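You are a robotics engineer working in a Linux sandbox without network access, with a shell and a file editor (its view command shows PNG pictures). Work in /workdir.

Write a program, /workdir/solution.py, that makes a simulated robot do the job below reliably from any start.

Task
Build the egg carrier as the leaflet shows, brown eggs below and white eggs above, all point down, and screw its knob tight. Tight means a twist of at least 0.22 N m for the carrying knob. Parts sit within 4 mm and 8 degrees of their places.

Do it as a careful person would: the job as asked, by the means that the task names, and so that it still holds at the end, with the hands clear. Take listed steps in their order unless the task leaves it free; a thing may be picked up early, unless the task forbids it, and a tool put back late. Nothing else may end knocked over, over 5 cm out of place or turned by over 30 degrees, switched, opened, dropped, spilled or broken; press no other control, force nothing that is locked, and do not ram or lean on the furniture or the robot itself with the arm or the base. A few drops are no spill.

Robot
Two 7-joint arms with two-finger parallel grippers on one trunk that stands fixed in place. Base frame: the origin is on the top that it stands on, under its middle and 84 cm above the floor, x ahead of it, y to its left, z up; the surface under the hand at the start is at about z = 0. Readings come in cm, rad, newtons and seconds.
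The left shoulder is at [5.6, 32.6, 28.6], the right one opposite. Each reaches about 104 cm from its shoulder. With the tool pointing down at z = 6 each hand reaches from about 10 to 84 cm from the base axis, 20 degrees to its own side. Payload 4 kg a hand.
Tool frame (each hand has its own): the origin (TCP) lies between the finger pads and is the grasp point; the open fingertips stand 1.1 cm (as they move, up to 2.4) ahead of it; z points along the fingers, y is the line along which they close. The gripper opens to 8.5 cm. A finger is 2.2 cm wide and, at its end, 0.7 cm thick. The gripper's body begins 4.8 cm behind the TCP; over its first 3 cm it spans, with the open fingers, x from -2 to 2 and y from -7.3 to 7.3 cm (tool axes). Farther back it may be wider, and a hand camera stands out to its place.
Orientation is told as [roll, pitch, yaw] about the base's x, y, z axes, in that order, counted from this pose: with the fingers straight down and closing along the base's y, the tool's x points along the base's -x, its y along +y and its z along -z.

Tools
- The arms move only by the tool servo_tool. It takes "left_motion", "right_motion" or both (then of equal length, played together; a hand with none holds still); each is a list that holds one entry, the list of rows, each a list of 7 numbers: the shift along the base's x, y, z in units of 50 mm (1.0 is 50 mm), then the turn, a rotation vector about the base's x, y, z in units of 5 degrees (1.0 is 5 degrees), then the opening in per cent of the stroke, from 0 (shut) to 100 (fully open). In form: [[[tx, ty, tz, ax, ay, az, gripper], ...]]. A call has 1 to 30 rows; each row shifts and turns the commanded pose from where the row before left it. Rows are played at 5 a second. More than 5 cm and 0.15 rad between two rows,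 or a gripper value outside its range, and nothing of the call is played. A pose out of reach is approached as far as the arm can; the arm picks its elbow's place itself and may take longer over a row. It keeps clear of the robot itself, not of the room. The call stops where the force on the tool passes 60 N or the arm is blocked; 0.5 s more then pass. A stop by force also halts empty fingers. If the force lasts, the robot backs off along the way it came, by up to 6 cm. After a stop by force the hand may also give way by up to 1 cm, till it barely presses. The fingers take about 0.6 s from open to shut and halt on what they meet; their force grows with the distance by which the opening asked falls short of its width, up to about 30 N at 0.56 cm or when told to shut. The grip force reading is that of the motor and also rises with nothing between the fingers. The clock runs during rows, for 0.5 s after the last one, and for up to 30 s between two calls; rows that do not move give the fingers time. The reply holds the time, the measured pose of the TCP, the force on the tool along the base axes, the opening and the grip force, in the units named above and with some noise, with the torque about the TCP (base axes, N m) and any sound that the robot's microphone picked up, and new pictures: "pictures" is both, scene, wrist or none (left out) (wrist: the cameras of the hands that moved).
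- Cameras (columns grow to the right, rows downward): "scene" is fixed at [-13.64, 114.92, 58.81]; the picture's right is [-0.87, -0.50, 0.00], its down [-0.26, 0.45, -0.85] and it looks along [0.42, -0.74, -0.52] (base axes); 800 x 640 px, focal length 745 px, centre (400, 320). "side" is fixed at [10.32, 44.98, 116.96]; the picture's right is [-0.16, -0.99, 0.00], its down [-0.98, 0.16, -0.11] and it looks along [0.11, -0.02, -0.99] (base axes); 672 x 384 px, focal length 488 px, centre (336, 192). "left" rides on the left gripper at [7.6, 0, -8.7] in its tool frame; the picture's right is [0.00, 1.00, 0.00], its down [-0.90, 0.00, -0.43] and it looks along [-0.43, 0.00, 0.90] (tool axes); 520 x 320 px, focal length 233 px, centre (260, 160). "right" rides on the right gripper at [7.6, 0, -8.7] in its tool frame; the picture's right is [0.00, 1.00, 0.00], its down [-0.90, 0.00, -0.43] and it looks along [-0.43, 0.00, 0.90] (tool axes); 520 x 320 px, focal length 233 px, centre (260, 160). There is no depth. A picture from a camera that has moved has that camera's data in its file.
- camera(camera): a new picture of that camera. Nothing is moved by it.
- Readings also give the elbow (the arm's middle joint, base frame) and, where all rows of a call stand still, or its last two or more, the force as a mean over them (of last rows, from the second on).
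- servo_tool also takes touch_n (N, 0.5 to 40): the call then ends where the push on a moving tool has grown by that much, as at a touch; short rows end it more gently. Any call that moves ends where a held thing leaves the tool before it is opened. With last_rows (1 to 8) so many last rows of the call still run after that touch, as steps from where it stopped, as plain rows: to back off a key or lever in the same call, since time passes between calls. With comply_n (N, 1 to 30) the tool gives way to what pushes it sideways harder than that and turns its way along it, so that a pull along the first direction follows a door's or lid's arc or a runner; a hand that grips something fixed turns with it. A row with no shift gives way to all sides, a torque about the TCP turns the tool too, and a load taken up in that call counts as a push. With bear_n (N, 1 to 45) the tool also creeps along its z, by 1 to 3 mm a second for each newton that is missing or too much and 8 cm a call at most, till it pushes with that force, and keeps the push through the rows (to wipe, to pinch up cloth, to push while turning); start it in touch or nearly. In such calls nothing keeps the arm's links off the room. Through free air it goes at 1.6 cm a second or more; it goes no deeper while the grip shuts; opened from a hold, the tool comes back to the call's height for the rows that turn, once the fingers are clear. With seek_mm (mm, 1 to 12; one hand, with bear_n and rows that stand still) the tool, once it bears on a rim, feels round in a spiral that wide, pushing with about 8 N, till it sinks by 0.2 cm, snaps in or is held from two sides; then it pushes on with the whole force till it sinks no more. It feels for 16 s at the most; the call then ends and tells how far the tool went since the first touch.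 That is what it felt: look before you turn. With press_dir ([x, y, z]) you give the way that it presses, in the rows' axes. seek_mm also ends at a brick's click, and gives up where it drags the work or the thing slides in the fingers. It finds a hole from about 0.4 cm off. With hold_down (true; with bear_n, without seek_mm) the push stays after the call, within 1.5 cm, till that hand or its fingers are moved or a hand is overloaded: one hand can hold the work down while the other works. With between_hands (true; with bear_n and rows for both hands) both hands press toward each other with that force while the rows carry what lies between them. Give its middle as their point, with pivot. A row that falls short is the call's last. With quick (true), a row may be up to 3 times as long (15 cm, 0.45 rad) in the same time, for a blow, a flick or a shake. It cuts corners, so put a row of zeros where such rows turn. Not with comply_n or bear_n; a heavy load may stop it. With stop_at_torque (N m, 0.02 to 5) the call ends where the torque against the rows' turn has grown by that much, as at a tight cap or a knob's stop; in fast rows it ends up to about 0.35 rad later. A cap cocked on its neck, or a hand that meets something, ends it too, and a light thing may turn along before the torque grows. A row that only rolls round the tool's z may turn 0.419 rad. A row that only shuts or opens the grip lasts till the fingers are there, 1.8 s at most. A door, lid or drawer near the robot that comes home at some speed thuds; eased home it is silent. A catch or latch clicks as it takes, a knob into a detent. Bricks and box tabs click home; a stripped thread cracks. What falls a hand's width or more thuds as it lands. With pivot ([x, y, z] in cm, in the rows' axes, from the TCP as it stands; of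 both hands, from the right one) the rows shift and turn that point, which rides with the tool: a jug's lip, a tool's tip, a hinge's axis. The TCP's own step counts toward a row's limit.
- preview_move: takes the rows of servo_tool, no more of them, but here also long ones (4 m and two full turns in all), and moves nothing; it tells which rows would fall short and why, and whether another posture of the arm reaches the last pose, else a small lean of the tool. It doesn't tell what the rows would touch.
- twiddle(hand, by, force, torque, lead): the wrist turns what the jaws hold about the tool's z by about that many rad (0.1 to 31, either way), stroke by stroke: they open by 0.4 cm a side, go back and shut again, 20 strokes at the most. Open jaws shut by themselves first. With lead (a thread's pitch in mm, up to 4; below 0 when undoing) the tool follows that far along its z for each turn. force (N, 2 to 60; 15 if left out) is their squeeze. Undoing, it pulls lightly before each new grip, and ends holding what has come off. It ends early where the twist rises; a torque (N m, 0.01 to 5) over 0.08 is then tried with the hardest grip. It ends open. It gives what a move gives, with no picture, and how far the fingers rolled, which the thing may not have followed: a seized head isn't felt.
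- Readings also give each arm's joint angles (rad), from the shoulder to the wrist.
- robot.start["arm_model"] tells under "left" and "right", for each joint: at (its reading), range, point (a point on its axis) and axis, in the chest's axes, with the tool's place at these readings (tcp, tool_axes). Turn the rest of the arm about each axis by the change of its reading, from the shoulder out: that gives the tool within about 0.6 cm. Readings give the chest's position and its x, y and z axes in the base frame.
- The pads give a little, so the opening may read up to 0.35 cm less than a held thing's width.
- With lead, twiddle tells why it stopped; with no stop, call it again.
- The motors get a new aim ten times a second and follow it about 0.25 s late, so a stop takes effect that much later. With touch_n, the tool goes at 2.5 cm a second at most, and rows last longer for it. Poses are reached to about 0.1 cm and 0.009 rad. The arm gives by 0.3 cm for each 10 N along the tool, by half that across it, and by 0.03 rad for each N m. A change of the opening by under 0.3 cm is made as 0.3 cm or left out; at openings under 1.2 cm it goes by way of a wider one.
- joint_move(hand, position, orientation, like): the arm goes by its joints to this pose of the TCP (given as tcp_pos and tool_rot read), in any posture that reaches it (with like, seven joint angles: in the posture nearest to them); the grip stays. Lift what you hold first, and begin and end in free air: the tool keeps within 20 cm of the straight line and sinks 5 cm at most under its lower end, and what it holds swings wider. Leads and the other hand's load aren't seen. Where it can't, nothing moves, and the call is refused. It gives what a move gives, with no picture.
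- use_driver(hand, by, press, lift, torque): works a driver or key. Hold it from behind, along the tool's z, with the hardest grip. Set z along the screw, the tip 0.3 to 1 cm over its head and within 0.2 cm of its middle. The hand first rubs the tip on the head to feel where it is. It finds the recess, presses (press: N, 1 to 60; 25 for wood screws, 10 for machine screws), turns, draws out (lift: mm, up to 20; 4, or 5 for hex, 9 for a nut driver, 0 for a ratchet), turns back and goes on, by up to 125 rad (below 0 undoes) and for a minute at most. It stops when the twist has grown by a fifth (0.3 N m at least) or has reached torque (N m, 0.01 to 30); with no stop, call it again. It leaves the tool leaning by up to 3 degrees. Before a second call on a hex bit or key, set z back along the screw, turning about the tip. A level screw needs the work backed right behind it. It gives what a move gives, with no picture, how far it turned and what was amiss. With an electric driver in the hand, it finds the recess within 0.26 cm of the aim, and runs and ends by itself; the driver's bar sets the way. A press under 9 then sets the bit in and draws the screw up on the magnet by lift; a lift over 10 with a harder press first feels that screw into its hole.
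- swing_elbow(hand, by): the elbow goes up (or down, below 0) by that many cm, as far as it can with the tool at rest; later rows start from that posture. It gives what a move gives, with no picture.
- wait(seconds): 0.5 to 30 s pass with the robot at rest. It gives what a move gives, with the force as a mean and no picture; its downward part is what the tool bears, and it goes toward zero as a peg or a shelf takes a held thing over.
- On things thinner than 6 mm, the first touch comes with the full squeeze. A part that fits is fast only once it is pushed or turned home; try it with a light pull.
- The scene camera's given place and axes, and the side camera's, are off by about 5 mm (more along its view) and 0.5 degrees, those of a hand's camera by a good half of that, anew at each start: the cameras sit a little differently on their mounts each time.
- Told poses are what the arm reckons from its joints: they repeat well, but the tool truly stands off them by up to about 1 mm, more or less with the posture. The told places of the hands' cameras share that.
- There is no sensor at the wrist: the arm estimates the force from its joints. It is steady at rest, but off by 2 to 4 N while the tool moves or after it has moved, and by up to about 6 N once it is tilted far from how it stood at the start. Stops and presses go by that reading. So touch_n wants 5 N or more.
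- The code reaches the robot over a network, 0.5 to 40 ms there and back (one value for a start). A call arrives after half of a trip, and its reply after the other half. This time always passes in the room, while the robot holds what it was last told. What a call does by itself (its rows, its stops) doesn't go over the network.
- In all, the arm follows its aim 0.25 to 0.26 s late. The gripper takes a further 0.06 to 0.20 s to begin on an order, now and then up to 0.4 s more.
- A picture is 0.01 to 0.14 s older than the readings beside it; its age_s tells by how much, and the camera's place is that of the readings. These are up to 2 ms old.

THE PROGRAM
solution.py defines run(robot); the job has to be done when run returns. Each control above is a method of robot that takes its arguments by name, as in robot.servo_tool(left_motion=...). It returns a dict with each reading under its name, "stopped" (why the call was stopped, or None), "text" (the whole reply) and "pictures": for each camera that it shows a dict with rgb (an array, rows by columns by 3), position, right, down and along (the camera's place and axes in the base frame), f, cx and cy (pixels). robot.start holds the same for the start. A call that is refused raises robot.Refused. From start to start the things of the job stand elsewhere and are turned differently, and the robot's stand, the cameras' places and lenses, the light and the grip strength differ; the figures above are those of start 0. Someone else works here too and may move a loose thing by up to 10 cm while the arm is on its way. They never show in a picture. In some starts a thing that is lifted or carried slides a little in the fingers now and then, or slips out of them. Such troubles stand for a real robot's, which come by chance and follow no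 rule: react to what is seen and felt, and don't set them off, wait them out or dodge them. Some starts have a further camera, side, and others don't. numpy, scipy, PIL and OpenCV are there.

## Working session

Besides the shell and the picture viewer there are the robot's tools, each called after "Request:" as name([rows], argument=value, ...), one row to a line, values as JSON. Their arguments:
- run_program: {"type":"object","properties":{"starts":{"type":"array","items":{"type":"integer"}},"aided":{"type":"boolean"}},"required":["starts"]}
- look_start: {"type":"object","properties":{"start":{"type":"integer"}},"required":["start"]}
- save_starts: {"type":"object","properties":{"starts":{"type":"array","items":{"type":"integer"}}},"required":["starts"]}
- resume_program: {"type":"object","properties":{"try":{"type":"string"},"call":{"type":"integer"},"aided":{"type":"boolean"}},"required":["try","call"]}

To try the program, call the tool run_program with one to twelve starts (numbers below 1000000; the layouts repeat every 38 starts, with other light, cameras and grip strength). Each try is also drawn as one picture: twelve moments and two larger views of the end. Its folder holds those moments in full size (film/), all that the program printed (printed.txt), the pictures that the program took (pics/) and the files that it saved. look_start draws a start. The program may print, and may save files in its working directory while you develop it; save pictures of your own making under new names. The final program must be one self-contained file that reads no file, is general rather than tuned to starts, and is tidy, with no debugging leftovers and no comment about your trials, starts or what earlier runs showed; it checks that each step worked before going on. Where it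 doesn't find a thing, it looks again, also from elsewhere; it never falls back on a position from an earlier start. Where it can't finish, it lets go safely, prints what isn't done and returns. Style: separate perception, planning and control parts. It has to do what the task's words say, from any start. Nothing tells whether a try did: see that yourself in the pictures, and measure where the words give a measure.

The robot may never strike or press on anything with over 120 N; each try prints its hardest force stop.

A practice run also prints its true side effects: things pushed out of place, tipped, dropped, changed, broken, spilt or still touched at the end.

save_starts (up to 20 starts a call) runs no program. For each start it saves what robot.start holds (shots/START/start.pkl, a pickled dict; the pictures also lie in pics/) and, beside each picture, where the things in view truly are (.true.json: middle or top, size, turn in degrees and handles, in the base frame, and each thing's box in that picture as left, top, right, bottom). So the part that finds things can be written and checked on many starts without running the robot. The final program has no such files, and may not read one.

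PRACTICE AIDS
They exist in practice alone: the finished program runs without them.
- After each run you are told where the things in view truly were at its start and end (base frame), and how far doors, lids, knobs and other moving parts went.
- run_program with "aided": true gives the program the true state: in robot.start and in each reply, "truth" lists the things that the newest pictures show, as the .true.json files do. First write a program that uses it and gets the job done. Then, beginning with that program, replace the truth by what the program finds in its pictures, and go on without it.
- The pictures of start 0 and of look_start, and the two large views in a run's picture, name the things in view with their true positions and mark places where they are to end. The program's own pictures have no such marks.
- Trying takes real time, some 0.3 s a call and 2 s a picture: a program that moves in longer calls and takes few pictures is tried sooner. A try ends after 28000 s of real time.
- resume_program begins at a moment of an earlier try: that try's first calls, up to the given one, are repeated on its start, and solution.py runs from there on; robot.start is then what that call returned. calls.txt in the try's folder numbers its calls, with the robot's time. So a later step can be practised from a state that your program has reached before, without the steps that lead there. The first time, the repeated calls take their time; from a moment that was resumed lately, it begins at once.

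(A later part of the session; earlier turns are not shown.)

```bash
cd /workdir && cat src/d1_outline.py && cat t31.py
```

```text
# =============================================================================
# Perception: outlines in pictures
# =============================================================================

COLOURS = {     # ranges of hue (degrees), saturation and brightness
    "brown egg": ((8, 29), (0.27, 0.72), (0.08, 1.0)),
    "white egg": ((0, 360), (0.0, 0.33), (0.18, 1.0)),
    "short spacer": ((0, 360), (0.0, 0.3), (0.14, 1.0)),
    "long spacer": ((0, 360), (0.0, 0.3), (0.14, 1.0)),
    "plate": ((200, 240), (0.35, 1.0), (0.05, 1.0)),
    "lid": ((40, 68), (0.45, 1.0), (0.12, 1.0)),
    "knob": ((0, 360), (0.0, 0.45), (0.0, 0.42)),
    "stand": ((0, 360), (0.0, 0.5), (0.0, 1.0)),
    "tray": ((28.5, 40), (0.55, 1.0), (0.12, 1.0)),
}


def turned_outline(eyes, profile, step, centre=(0.0, 0.0)):
    """The edges that a turned profile shows to each of the eyes (n, 3).  Yields points (n, m, 3),
    the outward normals of their planes of sight, and which of them show."""
    profile, origin = np.array(profile, float), np.array([*centre, 0.0])
    runs = np.diff(profile, axis=0)
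    faces = unit(np.stack([runs[:, 1], -runs[:, 0]], 1))
    for k, (r, z) in enumerate(profile[1:-1]):
        out = circle(1.0, n=int(np.clip(2 * np.pi * r / step, 10, 22 / step)))
        points = origin + r * out + z * UP
        sight = eyes[:, None] - points
        before, after = (face[0] * out + face[1] * UP for face in faces[k:k + 2])
        first, second = (sight * before).sum(-1) > 0, (sight * after).sum(-1) > 0
        convex = runs[k, 0] * runs[k + 1, 1] > runs[k, 1] * runs[k + 1, 0]
        if r <= BORE and faces[k:k + 2, 0].min() < 0:
            shown = second if faces[k, 0] < 0 else first
        elif length(runs[k:k + 2]).min() > 0.45:
            shown = (first | second) & convex
        else:
            shown = (first != second) & convex
        normals = unit(np.cross(np.cross(UP, out), sight))
        normals *= np.where((normals * (before + after)).sum(-1, keepdims=True) < 0, -1, 1)
        yield np.broadcast_to(points, sight.shape), normals, shown
    for (r, low), (wider, rise) in zip(profile, runs):
        if wider == 0 and rise > 1.0:
            toward = (eyes - origin) * (1, 1, 0)
            cos = np.minimum(r / np.maximum(length(toward), 1e-9), 1.0)[:, None]
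            heights = np.linspace(low, low + rise, 3 + int(rise / step))[1:-1, None] * UP
            for side in (-1, 1):
                out = cos * unit(toward) + side * np.sqrt(1 - cos ** 2) * np.cross(UP, unit(toward))
                points = origin + r * out[:, None] + heights
                steep = length(toward) > r + 0.15 * np.abs(eyes[:, 2])
                yield points, np.broadcast_to(out[:, None], points.shape), np.tile(steep[:, None], len(heights))


def egg_outline(eyes, profile, step):
    r, z = np.array(profile).T
    rise = unit(np.stack([np.gradient(z), -np.gradient(r)], 1))[:, 1]
    toward = unit(eyes)[:, None]
    across = unit(np.cross(toward, (0.01, 0.02, 1.0)))
    cos, sin, _ = circle(1.0, n=round(16 / step)).T[..., None]
    ring, reach = cos * across + sin * np.cross(toward, across), 2.4
    for _ in range(2):
        lean = np.minimum(reach / length(eyes)[:, None, None], 0.9)
        normals = np.sqrt(1 - lean ** 2) * ring + lean * toward
        points = unit(normals * (1, 1, 0)) * np.interp(normals[..., 2:], rise, r) + np.interp(normals[..., 2:], rise, z) * UP
        reach = (points * normals).sum(-1, keepdims=True)
    return points, normals, np.ones(points.shape[:2], bool)


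def tray_outline(eyes, step):
    for out, along in ((X, Y), (-X, Y), (Y, X), (-Y, X)):
        half, facing = along @ TRAY_HALF, (eyes - out * TRAY_HALF) @ out > 0
        for edge, shown in ((out + UP, ~facing), (out - UP, facing)):
            points = edge * TRAY_HALF + np.arange(step - half, half, 1.5 * step)[:, None] * along
            normals = unit(np.cross(along, eyes[:, None] - points))
            normals *= np.where(normals @ edge < 0, -1, 1)[..., None]
            yield np.broadcast_to(points, normals.shape), normals, np.tile(shown[:, None], len(points))


def outline(kind, eyes, step):
    """Outline points of a kind of part in its own frame, for each eye: as turned_outline, joined."""
    shape, model = SHAPES[kind], Part(kind, np.zeros(3))

    def joined(pieces, solids=()):
        points, normals, shown = (np.concatenate(column, 1) for column in zip(*pieces))
        for solid in solids:
            shown &= solid.chord(points, eyes[:, None]) < 0.3
        return points, normals, shown

    if model.is_egg:
        return egg_outline(eyes, shape.profile, step)
    if kind == "tray":
        return joined(tray_outline(eyes, step))
    body = joined(turned_outline(eyes, shape.profile, step), [] if model.is_spacer else model.solids())
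    if not shape.hole_ring:
        return body
    r, (_, low, high) = shape.hole_radius, shape.drums[0]
    wall = (r + 1, high), (r, high), (r, low), (r + 1, low)
    rims = [rim for hole in model.holes() for rim in turned_outline(eyes, wall, 1.4 * step, hole[:2])]
    return joined([body, joined(rims, model.solids()[1:])])


def white_balanced(rgb):
    """The picture from 0 to 1, with the colour cast of its greyish areas taken out."""
    sample = rgb[::4, ::4].reshape(-1, 3)
    bright = sample.max(1)
    grey = sample[(sample.min(1) > 0.68 * bright) & (bright > 45) & (bright < 240)]
    cast = np.median(grey / grey.mean(1, keepdims=True), 0) if len(grey) > 100 else 1.0
    return np.clip(rgb / (255 * cast), 0, 1).astype(np.float32)


@dataclass
class Trace:
    """Outline points in a picture: the points and the normals of their planes of sight in the base
    frame, their pixels, the outward directions in the picture, pixels per cm, and which show."""
    points: np.ndarray
    normals: np.ndarray
    pixels: np.ndarray
    across: np.ndarray
    scale: np.ndarray
    shown: np.ndarray

    def only(self, keep):
        return Trace(*(value[keep] for value in vars(self).values()))


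class View:
    """A picture.  mount, which all pictures of a camera share, is the shift and turn by which the
    camera truly sits off its told place; cover are the solids of the robot that stood in sight."""

    def __init__(self, picture, mount, cover=(), opening=None):
        self.told_eye = np.array(picture["position"], float)
        self.told_axes = np.stack([picture[name] for name in ("right", "down", "along")], 1)
        self.f, self.centre = picture["f"], np.array([picture["cx"], picture["cy"]]) - 0.5
        self.mount, self.cover = mount, Obstacles(cover)
        rgb = cv2.GaussianBlur(np.asarray(picture["rgb"], np.float32), (0, 0), 0.7)
        self.tones, self.hsv = np.log(rgb + 30), cv2.cvtColor(white_balanced(rgb), cv2.COLOR_RGB2HSV)
        self.depth = np.full(rgb.shape[:2], np.inf, np.float32)
        if opening is not None:
            self._mask_hand(opening)
        self.depth[:3] = self.depth[-3:] = self.depth[:, :3] = self.depth[:, -3:] = -np.inf
        self._colours, self._grains = {}, {}

    def _mask_hand(self, opening):
        self.depth[-22:] = 0.0
        balls = hand_in_sight(opening)
        local = (balls[:, :3] - CAMERA_AT) @ CAMERA_AXES - self.mount[:3]
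        for (x, y, z), r in sorted(zip(local, balls[:, 3]), key=lambda ball: -ball[0][2]):
            u, v = self.centre + self.f * np.array([x, y]) / z
            cv2.circle(self.depth, (round(u), round(v)), round(self.f * r / z) + 3, float(z - r), -1)

    @property
    def eye(self):
        return self.told_eye + self.told_axes @ self.mount[:3]

    @property
    def axes(self):
        return self.told_axes @ turn(self.mount[3:])

    def project(self, points):
        """Pixels and depths of the points, and which of them are in the picture and clear of the hand."""
        local = (points - self.eye) @ self.axes
        depth = np.maximum(local[..., 2], 1e-3)
        pixels = self.centre + self.f * local[..., :2] / depth[..., None]
        return pixels, depth, (depth > 2) & (depth < self.at(self.depth, pixels))

    def at(self, image, pixels):
        """The values of an image at the nearest pixels."""
        u, v = np.moveaxis(np.clip(pixels + 0.5, 0, np.array(image.shape[1::-1]) - 1).astype(int), -1, 0)
        return image[v, u]

    def sees(self, points, room):
        seen = self.project(points)[2]
        seen[seen] = ~(room.hide(points[seen], self.eye) | self.cover.hide(points[seen], self.eye))
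        return seen

    def traces(self, kind, centres, R, step):
        """The outlines of a kind of part, turned by R, at each of the centres; near ones share theirs."""
        _, first, cell = np.unique(np.round(centres / 4) @ (1e6, 1e3, 1), return_index=True, return_inverse=True)
        points, normals, shown = outline(kind, (self.eye - centres[first]) @ R, step)
        order = np.argsort(~shown, 1, kind="stable")[:, :shown.sum(1).max()]
        points, normals, shown = (a[np.arange(len(first))[:, None], order] for a in (points @ R.T, normals @ R.T, shown))
        flat = (normals @ self.axes)[..., :2]
        points = centres[:, None] + points[cell]
        pixels, depth, clear = self.project(points)
        scale = self.f / (depth * length(flat)[cell] + 1e-6)
        return Trace(points, normals[cell], pixels, unit(flat)[cell], scale, shown[cell] & clear)

    def trace(self, part, room, step=0.3):
        """The outline points of a part that nothing hides."""
        trace = self.traces(part.kind, part.p[None], part.R, step)
        trace = trace.only(trace.shown)
        return trace.only(self.sees(trace.points, room))

    def colour(self, kind):
        """Where the picture has the colour of this kind of part."""
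        if kind not in self._colours:
            low, high = np.array(COLOURS[kind]).T
            self._colours[kind] = ((self.hsv >= low - 1e-4) & (self.hsv <= high + 1e-4)).all(-1)
        return self._colours[kind]

    def grain(self, blur):
        """The edges within about so many pixels: their doubled direction (two layers) and their clarity."""
        blur = round(2 * blur) / 2
        if blur not in self._grains:
            gx, gy = (cv2.Sobel(self.tones, -1, dx, 1 - dx, scale=0.125) for dx in (1, 0))
            tensor = np.dstack([(gx * gx - gy * gy).sum(-1), (2 * gx * gy).sum(-1), (gx * gx + gy * gy).sum(-1)])
            gain = np.exp(-2 * self.tones.mean(-1))
            noise = 4 * np.percentile((tensor[..., 2] / gain)[::4, ::4], 35) * gain + 0.02 ** 2
            tensor, noise = (cv2.GaussianBlur(layer, (0, 0), blur) for layer in (tensor, noise))
            self._grains[blur] = (tensor / (tensor[..., 2] + noise)[..., None]).astype(np.float16)
        return self._grains[blur]

    def hints(self, kind, points, size):
        """At which of the points the picture has the kind's colour and edges that run in several
        directions, within the size."""
        pixels, depth, clear = self.project(points)
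        blur = np.clip(round(0.6 * size * self.f / np.median(depth[clear] if clear.any() else depth)), 2, 16)
        coloured = cv2.GaussianBlur(self.colour(kind).astype(np.float32), (0, 0), 1.5 * blur)
        grain = self.at(self.grain(blur), pixels).astype(float)
        return (self.at(coloured, pixels) > 0.22) & (grain[:, 2] - length(grain[:, :2]) > 0.3)

    def agreement(self, kind, trace, blur=0.5):
        """For each outline point, from 0 to 1: does an edge of the right run and colour lie there?"""
        x, y = np.moveaxis(trace.across, -1, 0)
        edge = (self.at(self.grain(blur), trace.pixels)[..., :2] * np.stack([x * x - y * y, 2 * x * y], -1)).sum(-1)
        inside = self.at(self.colour(kind), trace.pixels - (2.0 + blur) * trace.across)
        return np.clip(edge, 0, 1) * np.where(inside, 1.0, 0.25)

    def edges(self, kind, trace, reach):
        """How many pixels outward of each outline point the likeliest edge lies, and its weight."""
        offsets = np.arange(-2 * round(reach) - 3, 2 * round(reach) + 4) / 2
        pixels = (trace.pixels[:, None] + offsets[:, None] * trace.across[:, None]).astype(np.float32)
        tones = cv2.remap(self.tones, pixels[..., 0], pixels[..., 1], cv2.INTER_LINEAR, borderMode=cv2.BORDER_REPLICATE)
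        slope = length(tones[:, 2:] - tones[:, :-2])
        before, peak, after, offsets = slope[:, :-2], slope[:, 1:-1], slope[:, 2:], offsets[2:-2]
        inside = self.at(self.colour(kind), pixels[:, 2:-2] - 2.5 * trace.across[:, None])
        weight = ((peak >= before) & (peak > after)) * peak ** 2 / (peak ** 2 + 0.06 ** 2) * np.where(inside, 1.0, 0.2)
        best = np.arange(len(peak)), np.argmax(weight * np.sqrt(peak) * np.exp(-(1.4 * offsets / reach) ** 2), 1)
        fraction = 0.25 * (before - after)[best] / np.minimum((before - 2 * peak + after)[best], -1e-6)
        return offsets[best[1]] + np.clip(fraction, -0.25, 0.25), weight[best]


def adjust(parts, spreads, views, rooms, reaches, mounts=(), frame=np.eye(3)):
    """Moves the parts, and the given camera mounts, until the outlines lie on the pictures' edges.
    A part's spread tells how far it may be off: three shifts and three turns, along the frame's axes.
    Parts beyond the last spread ride on the first part.  Each round looks for edges within its
    reach (cm).  Returns the moved parts."""
    bodies = [k if k < len(spreads) else 0 for k in range(len(parts))]
    stiffness = np.concatenate([*spreads, *[MOUNT_SPREAD] * len(mounts)]) ** -2.0
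    moved = np.zeros(len(stiffness))
    for reach in reaches:
        rows = [row for part, k, room in zip(parts, bodies, rooms) for view in views
                for row in _edge_rows(part, parts[k].p, k, view, room, reach, mounts, len(moved))]
        if not rows:
            break
        J, miss, weight, slack = (np.concatenate(column) for column in zip(*rows))
        for k in range(2 * len(spreads)):
            J[:, 3 * k:3 * k + 3] = J[:, 3 * k:3 * k + 3] @ frame
        step = np.zeros(len(moved))
        for tolerance in (0.8, 0.5, 0.35, 0.3):
            trust = weight / (1 + ((miss - J @ step) / (tolerance * slack)) ** 2) ** 2 / (0.4 * slack) ** 2
            normal = J.T @ (J * trust[:, None]) + np.diag(stiffness)
            step = np.linalg.solve(normal, J.T @ (trust * miss) - stiffness * moved)
        moved += step
        changes = step.reshape(-1, 2, 3)
        parts = [part.turned(turn(frame @ changes[k, 1]), parts[k].p).shifted(frame @ changes[k, 0])
                 for part, k in zip(parts, bodies)]
        for mount, change in zip(mounts, changes[len(spreads):]):
            mount += change.ravel()
    return parts


def _edge_rows(part, pivot, index, view, room, reach, mounts, size):
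    """What one view's edges say about one part: derivatives, misses, weights and reach, in pixels."""
    trace = view.trace(part, room)
    if len(trace.points) > 4:
        slack = np.clip(reach * np.median(trace.scale), 1.5, 16)
        miss, weight = view.edges(part.kind, trace, slack)
        pull, J = trace.normals * trace.scale[:, None], np.zeros((len(miss), size))
        J[:, 6 * index:6 * index + 6] = np.hstack([pull, np.cross(trace.points - pivot, pull)])
        for k, mount in enumerate(mounts):
            if mount is view.mount:
                first = size - 6 * (len(mounts) - k)
                J[:, first:first + 6] = -np.hstack([pull @ view.axes, np.cross(trace.points - view.eye, pull) @ view.axes])
        yield J, miss, weight, np.full(len(miss), slack)


MOUNT_SPREAD = np.array([0.4, 0.4, 0.6, 0.008, 0.008, 0.008])


def tally(view, kind, trace, blur=0.5):
    """For six sides of an outline: the sum of its points' agreement, and their number."""
    side = np.argmax(trace.normals @ circle(1.0, n=6).T, -1)
    members = (side[..., None] == np.arange(6)) & trace.shown[..., None]
    return np.array([(view.agreement(kind, trace, blur)[..., None] * members).sum(-2), members.sum(-2)])


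def all_round(tallies):
    """From 0 to 1: how well an outline is borne out on all of its sides.  Little of it in sight counts as poor."""
    return np.exp(np.log((tallies[0] + 0.4) / (tallies[1] + 1.5)).mean(-1))


def support(part, views, room):
    return all_round(sum(tally(view, part.kind, view.trace(part, room)) for view in views))
from st import *
import pickle
def cases(pats):
  for d in sorted(x for p in pats for x in glob.glob(f'runs/{p}*')):
    run=d[5:];S=[json.loads(l) for l in open(d+'/snaps.txt')];L=open(d+'/log.txt').read().split('\n');done=set()
    for i,l in enumerate(L):
        if 'on post' in l and 'built' in L[i+1] and L[i+1].endswith(' 4'):
            n=int(l.split()[1][1:]);call=int(l[1:].split()[0]);tier='white' if 'white' in L[i+1] else 'brown'
            if tier in done or n>=len(glob.glob(d+'/pics/*_left.png')): continue
            done.add(tier)
            w,ch,q,fx,m=state(run,call);pl=w.tier()[0]
            w.built=w.built[:w.built.index(pl)+1]+[Part(tier+' egg',h+EGG_SEAT*UP) for h in pl.holes()];w.loose=[]
            views=[view(run,k) for k in range(n-3,n+1)];T=[t for s in S if n-3<=s['n']<=n for t in s['truth']]
            tr=[]
            for e in w.tier()[1:]:
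                t=[t for t in T if t[0]==e.kind and length(e.p-t[1])<1];tr.append(t[-1][2] if t else -1)
            yield run,w,views,tr
if __name__=='__main__':
  rows=[]
  blind=Obstacles([box((-500,-500,-500),(500,500,500))])
  for run,w,views,tr in cases(sys.argv[1:]):
    tier=w.tier();rooms=[w.room(p) for p in tier]
    spread=np.array([0.2,0.2,0.1,0.04,0.04,0.25])
    fitted=adjust(tier,[spread],views,rooms,FAR_REACHES)
    if np.mean([misfit(p,views,r) for p,r in zip(fitted,rooms)])>0.7: print('bad',run);continue
    alone=adjust(fitted[:1],[spread/4],views,rooms[:1],NEAR_REACHES)[0]
    for k,(e,room,t) in enumerate(zip(fitted[1:],rooms[1:],tr)):
        e0=Part(e.kind,e.p);r=[t,e.kind[0]=='w',fit(e0,np.array([.25,.25,.3,.2,.2,.2]),views,room,TRACKING_REACHES).lean]
        for base in (e0,Part(e.kind,alone.holes()[k]+EGG_SEAT*UP)):
            for sp in (0.003,0.012):
                d=Part('short spacer',base.p-0.45*UP)
                r.append(adjust([d,base],[np.array([sp,sp,.2,.2,.2,1e-3])],views,[blind,room],NEAR_REACHES+(0.1,))[1].lean)
        if t>=0: rows.append(r)
  A=np.array(rows,float);np.save('t31.npy',A)
  for wh in (0,1):
    B=A[A[:,1]==wh]
    for k,n in enumerate(('free','group.003','group.012','plate.003','plate.012')):
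        e=B[:,2+k]-B[:,0];print('white' if wh else 'brown',n,len(B),'bias %.1f sd %.1f max %.1f corr %.2f'%(e.mean(),e.std(),e.max(),np.corrcoef(B[:,0],B[:,2+k])[0,1]))
  print(A[A[:,0]>=6].round(1))
```

```bash
cd /workdir && cat src/g_rig.py && cat src/i_job.py
```

```text
# =============================================================================
# Control: the robot in the scene
# =============================================================================

LONGEST_SWING = 0.5     # rad, of any joint in one call


class Rig:
    """The two arms in the scene: the left one looks and works, the right one stands aside.  views
    are the pictures taken since a part last moved."""

    def __init__(self, robot):
        self.robot = robot
        self.arm, self.idle = Arm(robot, "left"), Arm(robot, "right")
        self.world, self.views = None, []

    def fixtures(self, arm):
        return CAMERA_MAST + (self.idle if arm is self.arm else self.arm).solids()

    def space(self, arm):
        """Where an arm may travel: clear of all that is known, and above all that may lie about."""
        origin = self.world.kitchen.origin
        height = LOW_LAYER if self.world.stand else MAT_TOP + POST_LENGTH + 1.5
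        layer = box(origin + (-35, -70, -5), origin + (45, 33, height))
        return Space(arm.chain, self.world.solids() + self.fixtures(arm) + [layer], shyness=1.7)

    def planner(self, part):
        return Planner(self.world, self.arm.chain, self.arm.q, self.fixtures(self.arm), part)

    def room(self, *without):
        """What may hide the given parts from the hand camera."""
        held = [] if self.arm.held is None else self.arm.held.moved(self.arm.p, self.arm.R).solids()
        return Obstacles(self.world.solids(without) + held)

    def travel(self, postures, arm=None):
        """Takes an arm to the first of the postures that it can get to.  Returns its number, or None."""
        arm = arm or self.arm
        space = self.space(arm)
        for number, q in enumerate(postures):
            for _ in range(4):
                before, way = arm.q, route(space, arm.body(), arm.q, q)
                if way is not None and all(self._swing(arm, space, stop) for stop in way):
                    return number
                log('  no way', way and len(way), arm.q, q)  # DEV
                if arm.stopped or joint_distance(arm.q, before) < 0.02:
                    break
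        return None

    def _swing(self, arm, space, goal):
        """One straight joint motion, in pieces so short that the robot has no cause for a way of its
        own.  Each piece has to be still free from where the elbow has settled."""
        pieces = 1 + int(np.abs(goal - arm.q).max() / LONGEST_SWING)
        for q in np.linspace(arm.q, goal, pieces + 1)[1:]:
            gaps = space.gaps_along(arm.q, q, arm.body())
            if gaps.min() < min(gaps[0], gaps[-1], 0.4) - 0.3:
                log('    way closed', gaps.min(), gaps[0], gaps[-1])  # DEV
                return False
            try:
                if not arm.swing(q):
                    return False
            except self.robot.Refused:
                log('    refused', arm.q, q)  # DEV
                if not self._glide(arm, space, q):
                    return False
        return True

    @staticmethod
    def _glide(arm, space, q):
        """A piece that the robot refuses to make by the joints is made by the tool's poses."""
        poses = list(zip(*arm.chain.frames(np.linspace(arm.q, q, 2 * len(joint_line(arm.q, q)))[1:])[:2]))
        _, gap, slack = space.follow(arm.q[None], [(p[None], R[None]) for p, R in poses])
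        return gap[0] > 0.6 and slack[0] > 0.03 and arm.play(poses)

    def rest(self, arm):
        return self.travel(plan_rest(self.space(arm), arm.q, arm.body()), arm) is not None

    def snap(self):
        arm = self.arm
        view = View(arm.picture(), arm.mount, self.fixtures(arm) + arm.solids()[:-2], arm.width)
        self.views = self.views[-23:] + [view]
        print(json.dumps(dict(n=CLOCK[2], call=CLOCK[1], q=arm.q.tolist(), p=arm.p.tolist(), R=arm.R.tolist(), width=arm.width, held=arm.held and (arm.held.kind, arm.held.p.tolist(), arm.held.R.tolist()), truth=[(t['name'], t['centre'], t['tilt'], t['yaw']) for t in TRUTH])), file=open('snaps.txt', 'a'))  # DEV
        return view

    def look_at(self, targets, distance, times=1, steepest=90):
        """Takes pictures of the target points from about that far, each from a new side."""
        arm, views = self.arm, []
        room = Obstacles(self.world.solids() + self.fixtures(arm) + column(arm.chain))
        for _ in range(times):
            postures = plan_look(self.space(arm), arm.q, arm.body(), room, targets, distance, steepest, self.views)
            if self.travel(postures) is not None:
                views.append(self.snap())
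        return views

    def look_round(self, parts, distance, times, steepest=60):
        """Takes pictures of the parts from several sides."""
        sides = np.vstack([circle(1.0, 0.35, 6), UP])
        points = np.vstack([part.p + (min(part.shape.radius, 5) + 0.3) * sides * (1, 1, 0) + part.drop() * sides * UP for part in parts])
        return self.look_at(points, distance, times, steepest)


class Scout:
    """Looks for parts, and keeps the rig's world true to what it sees."""

    def __init__(self, rig):
        self.rig = rig

    def survey(self):
        """Finds the tray, the stand and the loose parts, and learns how the hand camera sits."""
        rig = self.rig
        rig.world = World(self._first_sight())
        rig.rest(rig.idle)
        for _ in range(3):
            self._sweep()
            if self._find_fixtures():
                break
        else:
            raise Stuck("the tray or the stand wasn't found")
        world = rig.world
        calibrate(world, rig.views, FAR_REACHES)
        rig.look_at(world.stand.at(np.vstack([circle(5.0, 0.6, 6), [(0, 0, 8), (0, 0, 14), (0, 0, 19)]])), 24, 2)
        for group in SEARCH_GROUPS:
            self._search(group)
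            calibrate(world, rig.views, (0.4, 0.25, 0.15))
        log('mount', rig.arm.mount * (1, 1, 1, 57, 57, 57), 'missing', [k for k in set(BILL) if world.missing(k)])  # DEV
        for part in world.parts(): log('   ', tell(part), support(part, rig.views, world.room(part)))  # DEV

    def _first_sight(self):
        """Roughly where the tray is, from the pictures at the start or, with the hand moved, from new ones."""
        rig, finds = self.rig, []
        pictures = rig.robot.start["pictures"]
        for aside in (12, -24, 12):
            views = [View(picture, np.zeros(6)) for picture in pictures.values()]
            finds += [(support(tray, [view], Obstacles([])), tray) for view in views for tray in [find_tray(view)] if tray]
            log('tray', [(round(float(s), 2), t.p) for s, t in finds])  # DEV
            if any(score > 0.3 for score, _ in finds):
                break
            rig.arm.line(rig.arm.p + aside * Y - 3 * X, touch_n=10)
            pictures = rig.robot.camera(camera="scene")["pictures"]
        if not finds:
            raise Stuck("the egg tray wasn't found")
        return max(finds, key=lambda find: find[0])[1]

    def _sweep(self):
        """Looks over the whole counter, there and back."""
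        world = self.rig.world
        spots = world.spots(4.0) + 2 * UP
        for middle in (-4, -26, -50, -72, -72, -50, -26, -4):
            self.rig.look_at(spots[np.abs(spots[:, 1] - world.tray.p[1] - middle) < 15], 33)

    def _find_fixtures(self):
        rig, room = self.rig, Obstacles([])
        tray = best_place("tray", rig.views, room, patch(rig.world.tray.p * (1, 1, 0) + MAT_TOP * UP, 5.6, 0.7))
        if tray:
            rig.world = world = World(tray)
            stand = best_place("stand", rig.views, world.room(), patch(world.kitchen.origin + MAT_TOP * UP, 7, 0.7))
            log('fixtures', tray.p, support(tray, rig.views, room), stand and (stand.p, support(stand, rig.views, world.room())))  # DEV
            world.stand = stand if stand and support(stand, rig.views, world.room()) > 0.2 else None
        return rig.world.stand is not None

    def _search(self, group, area=None):
        """Finds the group's missing parts in the views, with closer looks at what is in doubt."""
        rig = self.rig
        if any(map(rig.world.missing, group[0])):
            for doubt in detect(group, rig.views, rig.world, area)[:3]:
                if rig.world.missing(doubt.kind):
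                    log('doubt', tell(doubt), support(doubt, rig.views, rig.world.room()))  # DEV
                    close = rig.look_round([doubt], 18 + doubt.shape.radius, 3)
                    detect(group, close or rig.views, rig.world, (doubt.p, 3.0), lenience=0.08)

    def find(self, kinds, near=None):
        """Looks for the missing parts of these kinds: round a place, if one is given, then everywhere."""
        rig, world = self.rig, self.rig.world
        rig.views = []
        for area in ([] if near is None else [(near, 13.0), (near, 22.0)]) + [None, None]:
            if not any(map(world.missing, kinds)):
                break
            if area:
                spots = world.spots(3.0, area) + 2 * UP
                if not len(spots) or not rig.look_at(spots, 13 + area[1], 3):
                    continue
            else:
                self._sweep()
            self.follow(world.tray, rig.views, far=True)
            self.drop_stale(world.loose, rig.views)
            known = list(world.loose)  # DEV
            for group in SEARCH_GROUPS:
                self._search(group, area)
            log('found', area and area[1], [tell(part) for part in world.loose if part not in known], 'missing', [k for k in set(BILL) if world.missing(k)])  # DEV

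    def follow(self, base, views, far=False):
        """Notes where the views show the tray or the stand to be, with all that rides on it."""
        group = self.rig.world.riding_on(base)
        solids = self.rig.room(*group).solids
        for part, pose in zip(group, slid(group, views, solids) or far and moved_away(group, views, solids) or ()):
            part.take_pose(pose)

    def sees_stand(self, view):
        """Whether the picture leaves it likely that the stand is still in its place."""
        group = self.rig.world.riding_on(self.rig.world.stand)
        log('  stand', group_presence(group, [view], self.rig.room(*group).solids))  # DEV
        return group_presence(group, [view], self.rig.room(*group).solids) > (GONE + THERE) / 2

    def recheck_stand(self):
        """Measures the stand's place anew, from above its post's height.  Returns how far it has moved."""
        rig, world = self.rig, self.rig.world
        stand, before, world.stand = world.stand, world.stand.p, None
        try:
            views = rig.look_at(stand.at(np.vstack([circle(11.0, 0.6, 8), circle(5.0, 10.0, 4)])), 34, 3)
        finally:
            world.stand = stand
        if views:
            self.follow(stand, views, far=True)
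        return stand.p - before

    def drop_stale(self, parts, views):
        """Forgets those of the parts that the views show to be gone, and returns them."""
        gone = [part for part in parts if presence(part, views, self.rig.room(part), 1.0) < GONE]
        for part in gone:
            log('  GONE', tell(part), presence(part, views, self.rig.room(part), 1.0))  # DEV
            self.rig.world.forget(part)
        return gone

    def examine(self, part):
        """Measures a loose part anew, from close by."""
        rig, room = self.rig, self.rig.room(part)
        views = rig.look_round([part], 16 + part.shape.radius, 3)
        if views:
            seen = measure(part, views, room, rig.world)
            log('  examined', tell(seen), 'was', part.p, part.lean, 'presence', presence(seen, views, room), 'misfit', misfit(seen, views, room))  # DEV
            if presence(seen, views, room) < THERE:
                rig.world.forget(part)
                raise Lost(part.p)
            part.take_pose(seen)

    def inspect_tier(self):
        """Looks at the uppermost plate's eggs from several sides, and closer at those in doubt.
        Returns each one that doesn't sit well, with how it was seen: None if it is gone."""
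        rig, world = self.rig, self.rig.world
        tier, faults = world.tier(), []
        views = rig.look_round(tier[1:], 21, 4, steepest=40) or rig.views
        world.turn_round_post(tier, turn_on_post(tier, views, [rig.room(part) for part in tier]))
        for egg in tier[1:]:
            if not sits_well(as_built(egg, views, rig.room(egg)), egg, 0.75):
                views = views + rig.look_round([egg], 17, 3, steepest=35)
                seen = as_built(egg, views, rig.room(egg))
                faults += [] if sits_well(seen, egg, 1.0) else [(egg, seen)]
        return faults
# =============================================================================
# The job
# =============================================================================

class Job:
    """Goes through the leaflet's steps, and checks each before the next."""

    ATTEMPTS = 10

    def __init__(self, robot):
        self.rig = Rig(robot)
        self.scout = Scout(self.rig)
        self.handler = Handler(self.rig, self.scout)

    @property
    def world(self):
        return self.rig.world

    def build(self):
        if RESUME: restore(self)  # DEV
        else:  # DEV
            self.scout.survey()  # DEV
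        #KEEP self.scout.survey()
        for kind, _ in groupby(BILL):
            if RESUME and resumed_past(self, kind): continue  # DEV
            if kind.endswith("egg"):
                self.fill_plate(kind)
            elif kind == "knob":
                self.screw_on()
            else:
                self.place(self.world.next_on_post(kind))
        self.rig.look_round(self.world.built[-3:], 26, 2)  # DEV
        for part in self.world.built: as_built(part, self.rig.views, self.rig.room(part))  # DEV
        self.rig.rest(self.rig.arm)

    def fill_plate(self, kind):
        """Puts an egg in each hole of the uppermost plate, till all of them are seen to sit well."""
        world, plate = self.world, self.world.tier()[0]
        order = self.rig.planner(Part(kind, plate.p)).hole_order(plate)
        for rounds_left in (4, 3, 2, 1, 0):
            for hole in order:
                goal = Part(kind, plate.holes()[hole] + EGG_SEAT * UP)
                if all(length(part.p - goal.p) > 2 for part in world.built):
                    self.place(goal)
            for egg, seen in self.scout.inspect_tier():
                world.forget(egg)
                if seen and not self.rig.planner(seen).transfer(egg)[0]:
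                    print(f"A {kind} seems to sit askew, and can't be reached again between its neighbours.")
                    world.built.append(egg)
                elif seen:
                    world.loose.append(seen)
            if len(world.tier()) == 1 + len(order):
                if abs(plate.hole_turn) < (2.0 if rounds_left else 4.0):
                    return
                self._turn_back(world.tier())
        raise Stuck(f"the {kind}s don't all sit well")

    def _turn_back(self, tier):
        log('== TURN BACK', tier[0].hole_turn)  # DEV
        with suppress(Lost):
            self.handler.turn_back(tier)
        self.handler.withdraw()
        self.world.built += [egg for egg in tier if egg not in self.world.built]

    def screw_on(self):
        """Stands the knob on the post's thread, and turns it down till it is tight on its seat."""
        knob = self.world.next_on_post("knob").shifted(KNOB_THREAD * UP)
        self.place(knob)
        for _ in range(3):
            try:
                if self.handler.tighten(knob) and self._confirm(self.world.next_on_post("knob")):
                    return
                break
            except Lost:
                log('  LOST knob')  # DEV
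                self.handler.withdraw()
                self.world.forget(knob)
                if not self._confirm(knob):
                    self.place(knob)
        self.world.forget(knob)
        raise Stuck("the knob isn't tight on its seat")

    def place(self, goal):
        """Gets a part into its place in the carrier, whatever happens to it on the way."""
        for _ in range(self.ATTEMPTS):
            log('== PLACE', goal.kind, goal.p); checkpoint(self)  # DEV
            try:
                if self._move_toward(goal) and self._confirm(goal):
                    return
            except Lost as loss:
                log('  LOST', loss.place)  # DEV
                self.handler.withdraw()
                if length((loss.place - goal.p)[:2]) < 4 and self.world.missing(goal.kind) and self._confirm(goal):
                    return
                self.scout.find(BILL, loss.place)
        raise Stuck(f"a {goal.kind} couldn't be put in its place")

    def _candidates(self, goal):
        """The loose parts that could go to the goal: one that is there already, then those that stand
        upright, the ones outside the tray first."""
        world = self.world
        return sorted((part for part in world.loose if part.kind == goal.kind),
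                      key=lambda part: (length(part.p - goal.p) > 2, part.lean > 15,
                                        world.floor(part.p) > MAT_TOP, length(part.p - goal.p)))

    def _move_toward(self, goal):
        """Takes a part to the goal, or to a stage on its way there.  Tells whether it went to the goal."""
        if not self._candidates(goal):
            self.scout.find([goal.kind])
        if not self._candidates(goal):
            raise Stuck(f"a {goal.kind} wasn't found")
        for part in self._candidates(goal):
            if part.lean > 3:
                self.scout.examine(part)
            grasps, target = self.rig.planner(part).transfer(goal)
            log('  take', tell(part), len(grasps), 'to', 'goal' if target is goal else tell(target))  # DEV
            if self.handler.pick(part, grasps):
                break
        else:
            raise Stuck(f"no {goal.kind} can be reached")
        if not any(self.handler.put(target) for _ in range(2)):
            target = self.handler.put_aside()
            goal.take_pose(goal.shifted(self.scout.recheck_stand()))
        if target is not goal:
            self.world.loose.append(target)
            if target.lean <= 3:
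                self.scout.examine(target)
        return target is goal

    def _confirm(self, goal):
        """Looks whether the part is in its place, from other sides too if need be, and counts it in if
        so.  A plate's turn and its eggs' lean are judged later, when it is full."""
        rig, room = self.rig, self.rig.room()
        for look in (lambda: [rig.snap()], lambda: rig.look_round([goal], 16 + goal.shape.radius, 2) or rig.views):
            seen = as_built(goal, look(), room)
            if seen and abs(seen.p[2] - goal.p[2]) < (0.7 if goal.is_egg else 0.33):
                if goal.kind != "lid" or sits_well(seen, goal, 0.7):
                    self.world.built.append(goal)
                    return True
        if seen:
            self.world.loose.append(seen)
        else:
            self.scout.find([goal.kind], goal.p)
        return False

    def give_up(self, reason):
        """Lets go of what the hand holds, clears the work, and tells what is left to do."""
        rig = self.rig
        for step in (self.handler.withdraw, lambda: rig.arm.held and self.handler.put_aside(), lambda: rig.rest(rig.arm)):
            with suppress(Lost, rig.robot.Refused):
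                if self.world:
                    step()
        left = BILL[len(self.world.built):] if self.world else BILL
        print(f"Not finished: {reason}.  Still to be put in: {', '.join(left)}.")


def run(robot):
    if RESUME: robot.start.setdefault('arm_model', RESUME['arm_model']); robot.start.setdefault('chest position', RESUME['chest']); [robot.start.setdefault(k, v) for k, v in RESUME['readings'].items()]  # DEV
    job = Job(robot)
    try:
        job.build()
    except Exception as reason:     # whatever ends the work, the hand has to let go safely
        import traceback; traceback.print_exc()  # DEV
        job.give_up(reason)
```

```bash
cd /workdir && cat src/h_hand.py && cat src/f_arm.py
```

```text
# =============================================================================
# Control: picking up and putting down
# =============================================================================

TIGHT, KNOB_TORQUE = 0.3, 0.45      # N m: the least twist that counts, and the one asked for
KNOB_LEAD = 1.25                    # mm a turn
POST_SHOULDER = 1.8                 # the post widens this far under its top


class Handler:
    """Picks parts up and puts them down.  stroke is the grasp to which the hand has come down, if any."""

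    def __init__(self, rig, scout):
        self.rig, self.scout, self.arm = rig, scout, rig.arm
        self.stroke = None

    def withdraw(self):
        """Goes straight up to where the hand came down from; an empty hand opens first."""
        arm, grasp = self.arm, self.stroke
        if grasp:
            if arm.held is None and arm.asked < grasp.opening - 0.3:
                arm.fingers(grasp.opening)
            for _ in range(3):
                if arm.line(arm.aim[0] * (1, 1, 0) + (grasp.p[2] + grasp.rise) * UP, step=1.5):
                    break
            self.stroke = None

    def pick(self, part, grasps):
        """Lifts a loose part by one of the grasps.  Tells whether the arm got to one."""
        if not self._take_hold(part, grasps):
            return False
        self.withdraw()
        return True

    def put(self, target):
        """Sets the held part down in the target pose.  Tells whether it let go of it there."""
        self.stroke = grasp = self._hover(target)
        if grasp is None:
            return False
        self.arm.line(grasp.p + (grasp.rise - 0.7) * UP, grasp.R, step=0.7)
        done = self._thread(grasp, target) if self.rig.world.on_post(target) else self._set_down(grasp, target)
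        if done:
            self.arm.release(grasp.opening)
            self.rig.views = []
        self.withdraw()
        return done

    def put_aside(self):
        """Sets the held part down where it can be taken anew, and returns its pose there."""
        arm = self.arm
        stage = self.rig.planner(arm.held.moved(arm.p, arm.R)).refuge(Grips.of(arm.held, arm.width))
        log('  aside', stage and tell(stage))  # DEV
        if stage and self.put(stage):
            return stage
        raise Lost(self._put_anywhere())

    def tighten(self, knob):
        """Screws down the knob that stands on the post's thread.  Tells whether it got tight."""
        arm = self.arm
        if not self._take_hold(knob, self.rig.planner(knob).from_above()):
            return False
        arm.lower(0.25, 0.25, step=0.15, touch=6)
        log('  knob on', arm.p - knob.p)  # DEV
        tight = any(arm.twiddle(12.5, KNOB_TORQUE, KNOB_LEAD) >= TIGHT for _ in range(6))
        self.withdraw()
        return tight

    def turn_back(self, tier):
        """Turns a plate to the leaflet's direction by one of its eggs, which stays in its hole."""
        for egg in tier[1:]:
            if self._take_hold(egg, self.rig.planner(egg).in_place()):
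                self.rig.world.built.append(egg)
                self._turn_round_post(tier, -tier[0].hole_turn)
                self.arm.release(self.stroke.opening)
                self.withdraw()
                return

    def _take_hold(self, part, grasps):
        """Comes down on a part and grips it.  Tells whether the arm got to one of the grasps."""
        rig, arm, world = self.rig, self.arm, self.rig.world
        number = rig.travel(grasp.q for grasp in grasps)
        if number is None:
            return False
        planned, view = replace(part), rig.snap()
        if part in world.riding_on(world.tray):
            self.scout.follow(world.tray, [view])
        seen = locate(part, view, rig.room(part), world)
        if self.scout.drop_stale([other for other in world.loose if other is not part and length(other.p - part.p) < 11], [view]):
            raise Lost(part.p)
        world.forget(part)
        if seen is None:
            raise Lost(part.p)
        self.stroke = grasp = grasps[number].following(planned, seen)
        arm.asked = grasp.opening
        arm.line(grasp.p + (grasp.rise - 1) * UP, grasp.R)
        if arm.lower(grasp.rise - 1, 2.5, step=0.35) > 0.2:
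            raise Lost(part.p)
        part = locate(seen, rig.snap(), rig.room(), world)
        if part is None or length(part.p - seen.p) > 0.35 or not arm.grip(part, grasp.width):
            log('  MISSED', arm.width)  # DEV
            raise Lost(seen.p)
        log('  gripped', arm.width, 'tool lean', angle(arm.R[:, 2], -UP), 'q', arm.q)  # DEV
        arm.held, rig.views = squeezed(part.seen_from(arm.p, arm.R), not part.is_egg), []
        return True

    def _put_anywhere(self):
        """Sets the held part down on a free spot, however it lies in the fingers.  Returns the spot."""
        rig, arm = self.rig, self.arm
        spot = rig.planner(arm.held).free_spots()[0]
        R = tool_axes(*grid(np.arange(0, 360, 30), np.arange(-60, 61, 15)))
        depth = -(carried(arm.body(), 0 * R[:, 0], R)[..., 2] - arm.body()[:, 3]).min(1)
        p = spot - (R @ arm.held.p) * (1, 1, 0) + (LOW_LAYER + 1.5 + depth[:, None]) * UP
        askew = np.abs(angle(R @ arm.held.axis, UP) - EGG_LYING * arm.held.is_egg)
        rig.travel(good_postures(rig.space(arm), arm.q, p, R, depth + R[:, 2] @ arm.held.p + askew / 30, arm.body()))
        lowest = (carried(arm.body(), arm.p[None], arm.R[None])[0, :, 2] - arm.body()[:, 3]).min()
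        drop = lowest - rig.world.floor(arm.p)
        self.stroke = Grasp(arm.p - drop * UP, arm.R, arm.q, drop, arm.width, arm.width + 1.5)
        arm.lower(drop + 1.0, 2.5)
        arm.release(self.stroke.opening)
        self.withdraw()
        return arm.p

    def _see_held(self, view):
        """Notes how the held part lies in the fingers.  Tells whether the picture shows that."""
        arm = self.arm
        held = in_hand(arm.held, arm.p, arm.R, view, self.rig.world.room())
        arm.held = held or arm.held
        return held is not None

    def _hover(self, target):
        """Brings the held part over the target.  Returns the grasp that sets it there, or None."""
        rig, arm, world = self.rig, self.arm, self.rig.world
        for _ in range(4):
            grasps = list(rig.planner(target).reach(target, Grips.of(arm.held, arm.width), True).grasps())
            number = rig.travel(grasp.q for grasp in grasps)
            if number is None:
                log('  no grasp at target', len(grasps))  # DEV
                return None
            planned, view = grasps[number], rig.snap()
            goal = arm.held.moved(planned.p, planned.R)
            if not self._see_held(view) or (world.in_carrier(target) and not self.scout.sees_stand(view)):
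                return None
            if world.over_plate(target):
                tier = world.tier()
                world.turn_round_post(tier + [target, goal], turn_on_post(tier, [view], [rig.room(part) for part in tier]))
            grasp = planned.following(arm.held.moved(planned.p, planned.R), goal, with_holes=bool(target.shape.hole_ring))
            if grasp.near(planned):
                break
        log('  hover tool lean', angle(grasp.R[:, 2], -UP), 'q', arm.q)  # DEV
        return grasp

    def _set_down(self, grasp, target):
        """Lowers the part into a hole or onto the mat.  An egg turns its plate to the leaflet's direction."""
        arm, world = self.arm, self.rig.world
        left = arm.lower(arm.aim[0][2] - grasp.p[2], 1.3, step=0.2, touch=6)
        if not world.over_plate(target):
            return left < 1.0
        if left < 0.35:
            self._turn_round_post(world.tier() + [target], -world.tier()[0].hole_turn)
        return left < 0.35

    def _turn_round_post(self, parts, degrees):
        """Turns the hand, and these parts with it, round the post, as far as the arm has room for that."""
        rig, arm = self.rig, self.arm
        space = Space(arm.chain, rig.world.solids(rig.world.built + [rig.world.stand]) + rig.fixtures(arm))
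        (p, R), post, q, poses = arm.aim, rig.world.stand.p, arm.q[None], []
        steps = round(abs(degrees) / 1.5)
        for Q in spin(np.arange(1, steps + 1) * degrees / max(steps, 1)) if steps else ():
            pose = post + Q @ (p - post), Q @ R
            q, gap, slack = space.follow(q, [pose])
            if min(gap[0], space.hand_gap(pose[0][None], pose[1][None], hand_body(arm.width))[0]) < 0.4 or slack[0] < 0.03:
                break
            poses.append(pose)
        if poses:
            arm.play(poses, touch_n=8)
            log('  turned', degrees, 'got', np.degrees(turn_between(R, arm.aim[1])[2]))  # DEV
            rig.world.turn_round_post(parts, np.degrees(turn_between(R, arm.aim[1])[2]))

    def _enter(self, height):
        """Lowers the held part onto the post till the tool is at that height, feeling for the hole where it sticks."""
        arm = self.arm
        for _ in range(3):
            if arm.p[2] < height + 0.1 or arm.lower(arm.aim[0][2] - height, 4.0, touch=6) < 0.1:
                return True
            arm.seek()
        return arm.p[2] < height + 0.1

    def _thread(self, grasp, target):
        """Slides the part down the post onto the stack, its holes in the leaflet's direction."""
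        arm, seat = self.arm, grasp.p[2]
        if not self._enter(seat + max(grasp.rise - OVER_POST - POST_SHOULDER - 0.5, 0.22)):
            return False
        if arm.p[2] > seat + 0.8:
            arm.line(arm.aim[0] * (1, 1, 0) + (seat + 0.6) * UP, step=0.8, comply_n=3)
        held = arm.held.moved(arm.p, arm.R)
        on_post = Part(held.kind, target.p * (1, 1, 0) + held.p * UP, upright_to(held.axis).T @ held.R)
        part = as_built(on_post, [self.rig.snap()], self.rig.world.room())
        if part:
            seat = arm.p[2] - np.clip(part.p[2] - target.p[2], -0.3, 2.0)
            if target.shape.hole_ring:
                self._turn_round_post([], -part.hole_turn)
        left = arm.lower(arm.aim[0][2] - seat + 0.8, 2.5, step=0.15, touch=6)
        log('  seated', left - 0.8, 'tool off plan', arm.p - grasp.p)  # DEV
        return 0 < left < 1.35
# =============================================================================
# Control: one arm
# =============================================================================

EGG_SQUEEZE = 0.4       # an egg is held by asking for this much less than its width


class Lost(Exception):
    """A part isn't where it was thought to be, or has left the hand, near the given place."""

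    def __init__(self, place):
        super().__init__("a part was lost from sight")
        self.place = place


class Stuck(Exception):
    """The job cannot go on."""


def leg(start, end, step):
    """Tool poses on the straight way from one pose to another, at most step cm apart."""
    (p, R), (next_p, next_R) = start, end
    twist = turn_between(R, next_R)
    rows = int(max(length(next_p - p) / step, length(twist) / min(0.1, 0.15 * step))) + 1
    return [(p + t * (next_p - p), turn(t * twist) @ R) for t in np.arange(1, rows + 1) / rows]


class Arm:
    """One arm: its readings and its moves.  aim is the commanded pose of the tool, asked the commanded
    opening, and held the part in the fingers, in the tool frame."""

    def __init__(self, robot, side):
        self.robot, self.side = robot, side
        self.chain = Chain(robot.start["arm_model"][side], np.array(robot.start["chest position"]))
        self.mount, self.held = np.zeros(6), None
        self._note(robot.start)
        self.asked = self.width

    def _note(self, reply, aim=None):
        """Takes in a reply, and tells whether the tool got to the aim."""
        side = self.side
        CLOCK[:2] = reply["time_s"], CLOCK[1] + (reply is not self.robot.start)  # DEV
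        self.q, self.p = np.array(reply[f"{side}_joint angles"]), np.array(reply[f"{side}_tcp_pos"])
        self.R = Rotation.from_euler("xyz", reply[f"{side}_tool_rot"]).as_matrix() @ TOOL_DOWN
        self.width, self.torque = reply[f"{side}_gripper_width"], np.array(reply[f"{side}_torque"])
        self.stopped = reply.get("stopped")
        extras(reply)  # DEV
        there = bool(aim) and not self.stopped and length(self.p - aim[0]) < 0.4 and length(turn_between(self.R, aim[1])) < 0.04
        self.aim = aim if there else (self.p, self.R)
        if not there and reply is not self.robot.start: log('    arm', self.p, aim and self.p - aim[0], 'F', reply[f"{side}_force"], 'T', self.torque, 'w', self.width, '|', str(self.stopped).replace('(left hand): the force on the tool changed by as much as was asked; the commanded pose now lies on the row\'s line', 'touch')[:130], ' '.join(l for l in reply['text'].split('\n') if l.startswith(('fingers', 'strokes'))))  # DEV
        if self.held is not None and not self._feels_something():
            self._check_hold()
        return there

    def _feels_something(self):
        return self.width > self.asked + 0.12

    def _check_hold(self):
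        """The fingers have closed in: shuts them a little more, to tell a part that slid from one that is gone."""
        part, self.held, stopped = self.held, None, self.stopped
        log('  loose in hand', self.width, self.asked, stopped)  # DEV
        if self.asked > 0.3:
            self.fingers(self.asked - 0.3)
        if not self._feels_something():
            log('  SLIPPED', self.p, self.width)  # DEV
            raise Lost(self.p)
        self.held, self.stopped = part, stopped

    def body(self):
        """The balls of the hand and of what it holds."""
        balls = hand_body(self.width)
        return balls if self.held is None else np.vstack([balls, self.held.balls()])

    def solids(self):
        return arm_solids(self.chain, self.q)

    def picture(self):
        reply = self.robot.camera(camera=self.side)
        TRUTH[:] = reply.get('truth') or []; CLOCK[1] += 1; CLOCK[2] += 1  # DEV
        return reply["pictures"][self.side]

    def play(self, poses, **options):
        """Moves the tool through the poses, one a row.  Tells whether it got to the last; a call
        that gives way or bears down has no such goal."""
        for first in range(0, len(poses), 30):
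            rows, (p, R) = [], self.aim
            for next_p, next_R in poses[first:first + 30]:
                step = np.hstack([(next_p - p) / 5, np.degrees(turn_between(R, next_R)) / 5])
                rows.append([*step.tolist(), float(np.clip(100 * self.asked / 8.5, 0, 100))])
                p, R = next_p, next_R
            reply = self.robot.servo_tool(**{f"{self.side}_motion": [rows]}, **options)
            if not self._note(reply, None if {"comply_n", "bear_n"} & set(options) else (p, R)):
                return False
        return True

    def line(self, p, R=None, step=2.0, **options):
        """Moves the tool straight to a pose, by at most step cm a row."""
        return self.play(leg(self.aim, (p, self.aim[1] if R is None else R), step), **options)

    def lower(self, drop, slow, step=0.25, touch=7):
        """Goes down by the drop, the last stretch slowly, till it is stopped twice at one height by a
        touch.  Returns how much of the way is left."""
        end, R = self.aim[0] - drop * UP, self.aim[1]
        left = np.inf
        for _ in range(4):
            brake = end + np.clip(self.aim[0][2] - end[2], 0, slow) * UP, R
            if self.play(leg(self.aim, brake, 0.5) + leg(brake, (end, R), step), touch_n=touch):
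                return 0.0
            before, left = left, self.p[2] - end[2]
            if before - left < 0.15 or left < 0.1:
                break
        return left

    def seek(self):
        """Feels round on a rim for the hole, and pushes on down into it."""
        self.play([self.aim] * 2, bear_n=8, seek_mm=4, press_dir=[0, 0, -1])

    def fingers(self, opening):
        self.asked = opening
        self.play([self.aim])

    def grip(self, part, width):
        """Shuts the fingers on a part, lightly on an egg.  Tells whether they met it at about that width."""
        self.fingers(width - EGG_SQUEEZE if part.is_egg else 0.0)
        while part.is_egg and self.width < self.asked + 0.22 and self.asked > part.shape.grip[0] - 0.35:
            self.fingers(self.asked - 0.3)
        return self._feels_something() and part.shape.grip[0] - 0.5 < self.width < width + 0.4

    def release(self, opening):
        self.held = None
        self.fingers(opening)

    def twiddle(self, by, torque, lead):
        """Turns what lies between the fingers, stroke by stroke; they end open.  Returns the twist
        that stopped it, or 0."""
        self.held = None
        self._note(self.robot.twiddle(hand=self.side, by=by, force=20, torque=torque, lead=lead))
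        self.asked, reason = self.width, self.stopped or ""
        if "rose to the torque" in reason:
            return torque
        slip = re.search(r"at about ([\d.]+) N m", reason)
        return float(slip[1]) if slip else 0.0

    def swing(self, q):
        """Goes to a posture by the joints.  Tells whether the tool got to its pose."""
        (p,), (R,), _, _ = self.chain.frames(q)
        was = dict(call=CLOCK[1] + 1, side=self.side, a=self.q.tolist(), b=q.tolist(), t=CLOCK[0], held=self.held and self.held.kind)  # DEV
        reply = self.robot.joint_move(hand=self.side, position=p.tolist(), like=q.tolist(),
                                      orientation=Rotation.from_matrix(R @ TOOL_DOWN).as_euler("xyz").tolist())
        print(json.dumps(dict(was, got=reply[f"{self.side}_joint angles"], dt=reply['time_s'] - was['t'], cpu=time.process_time(), stopped=reply['stopped'])), file=open('moves.txt', 'a'))  # DEV
        return self._note(reply, (p, R))
```

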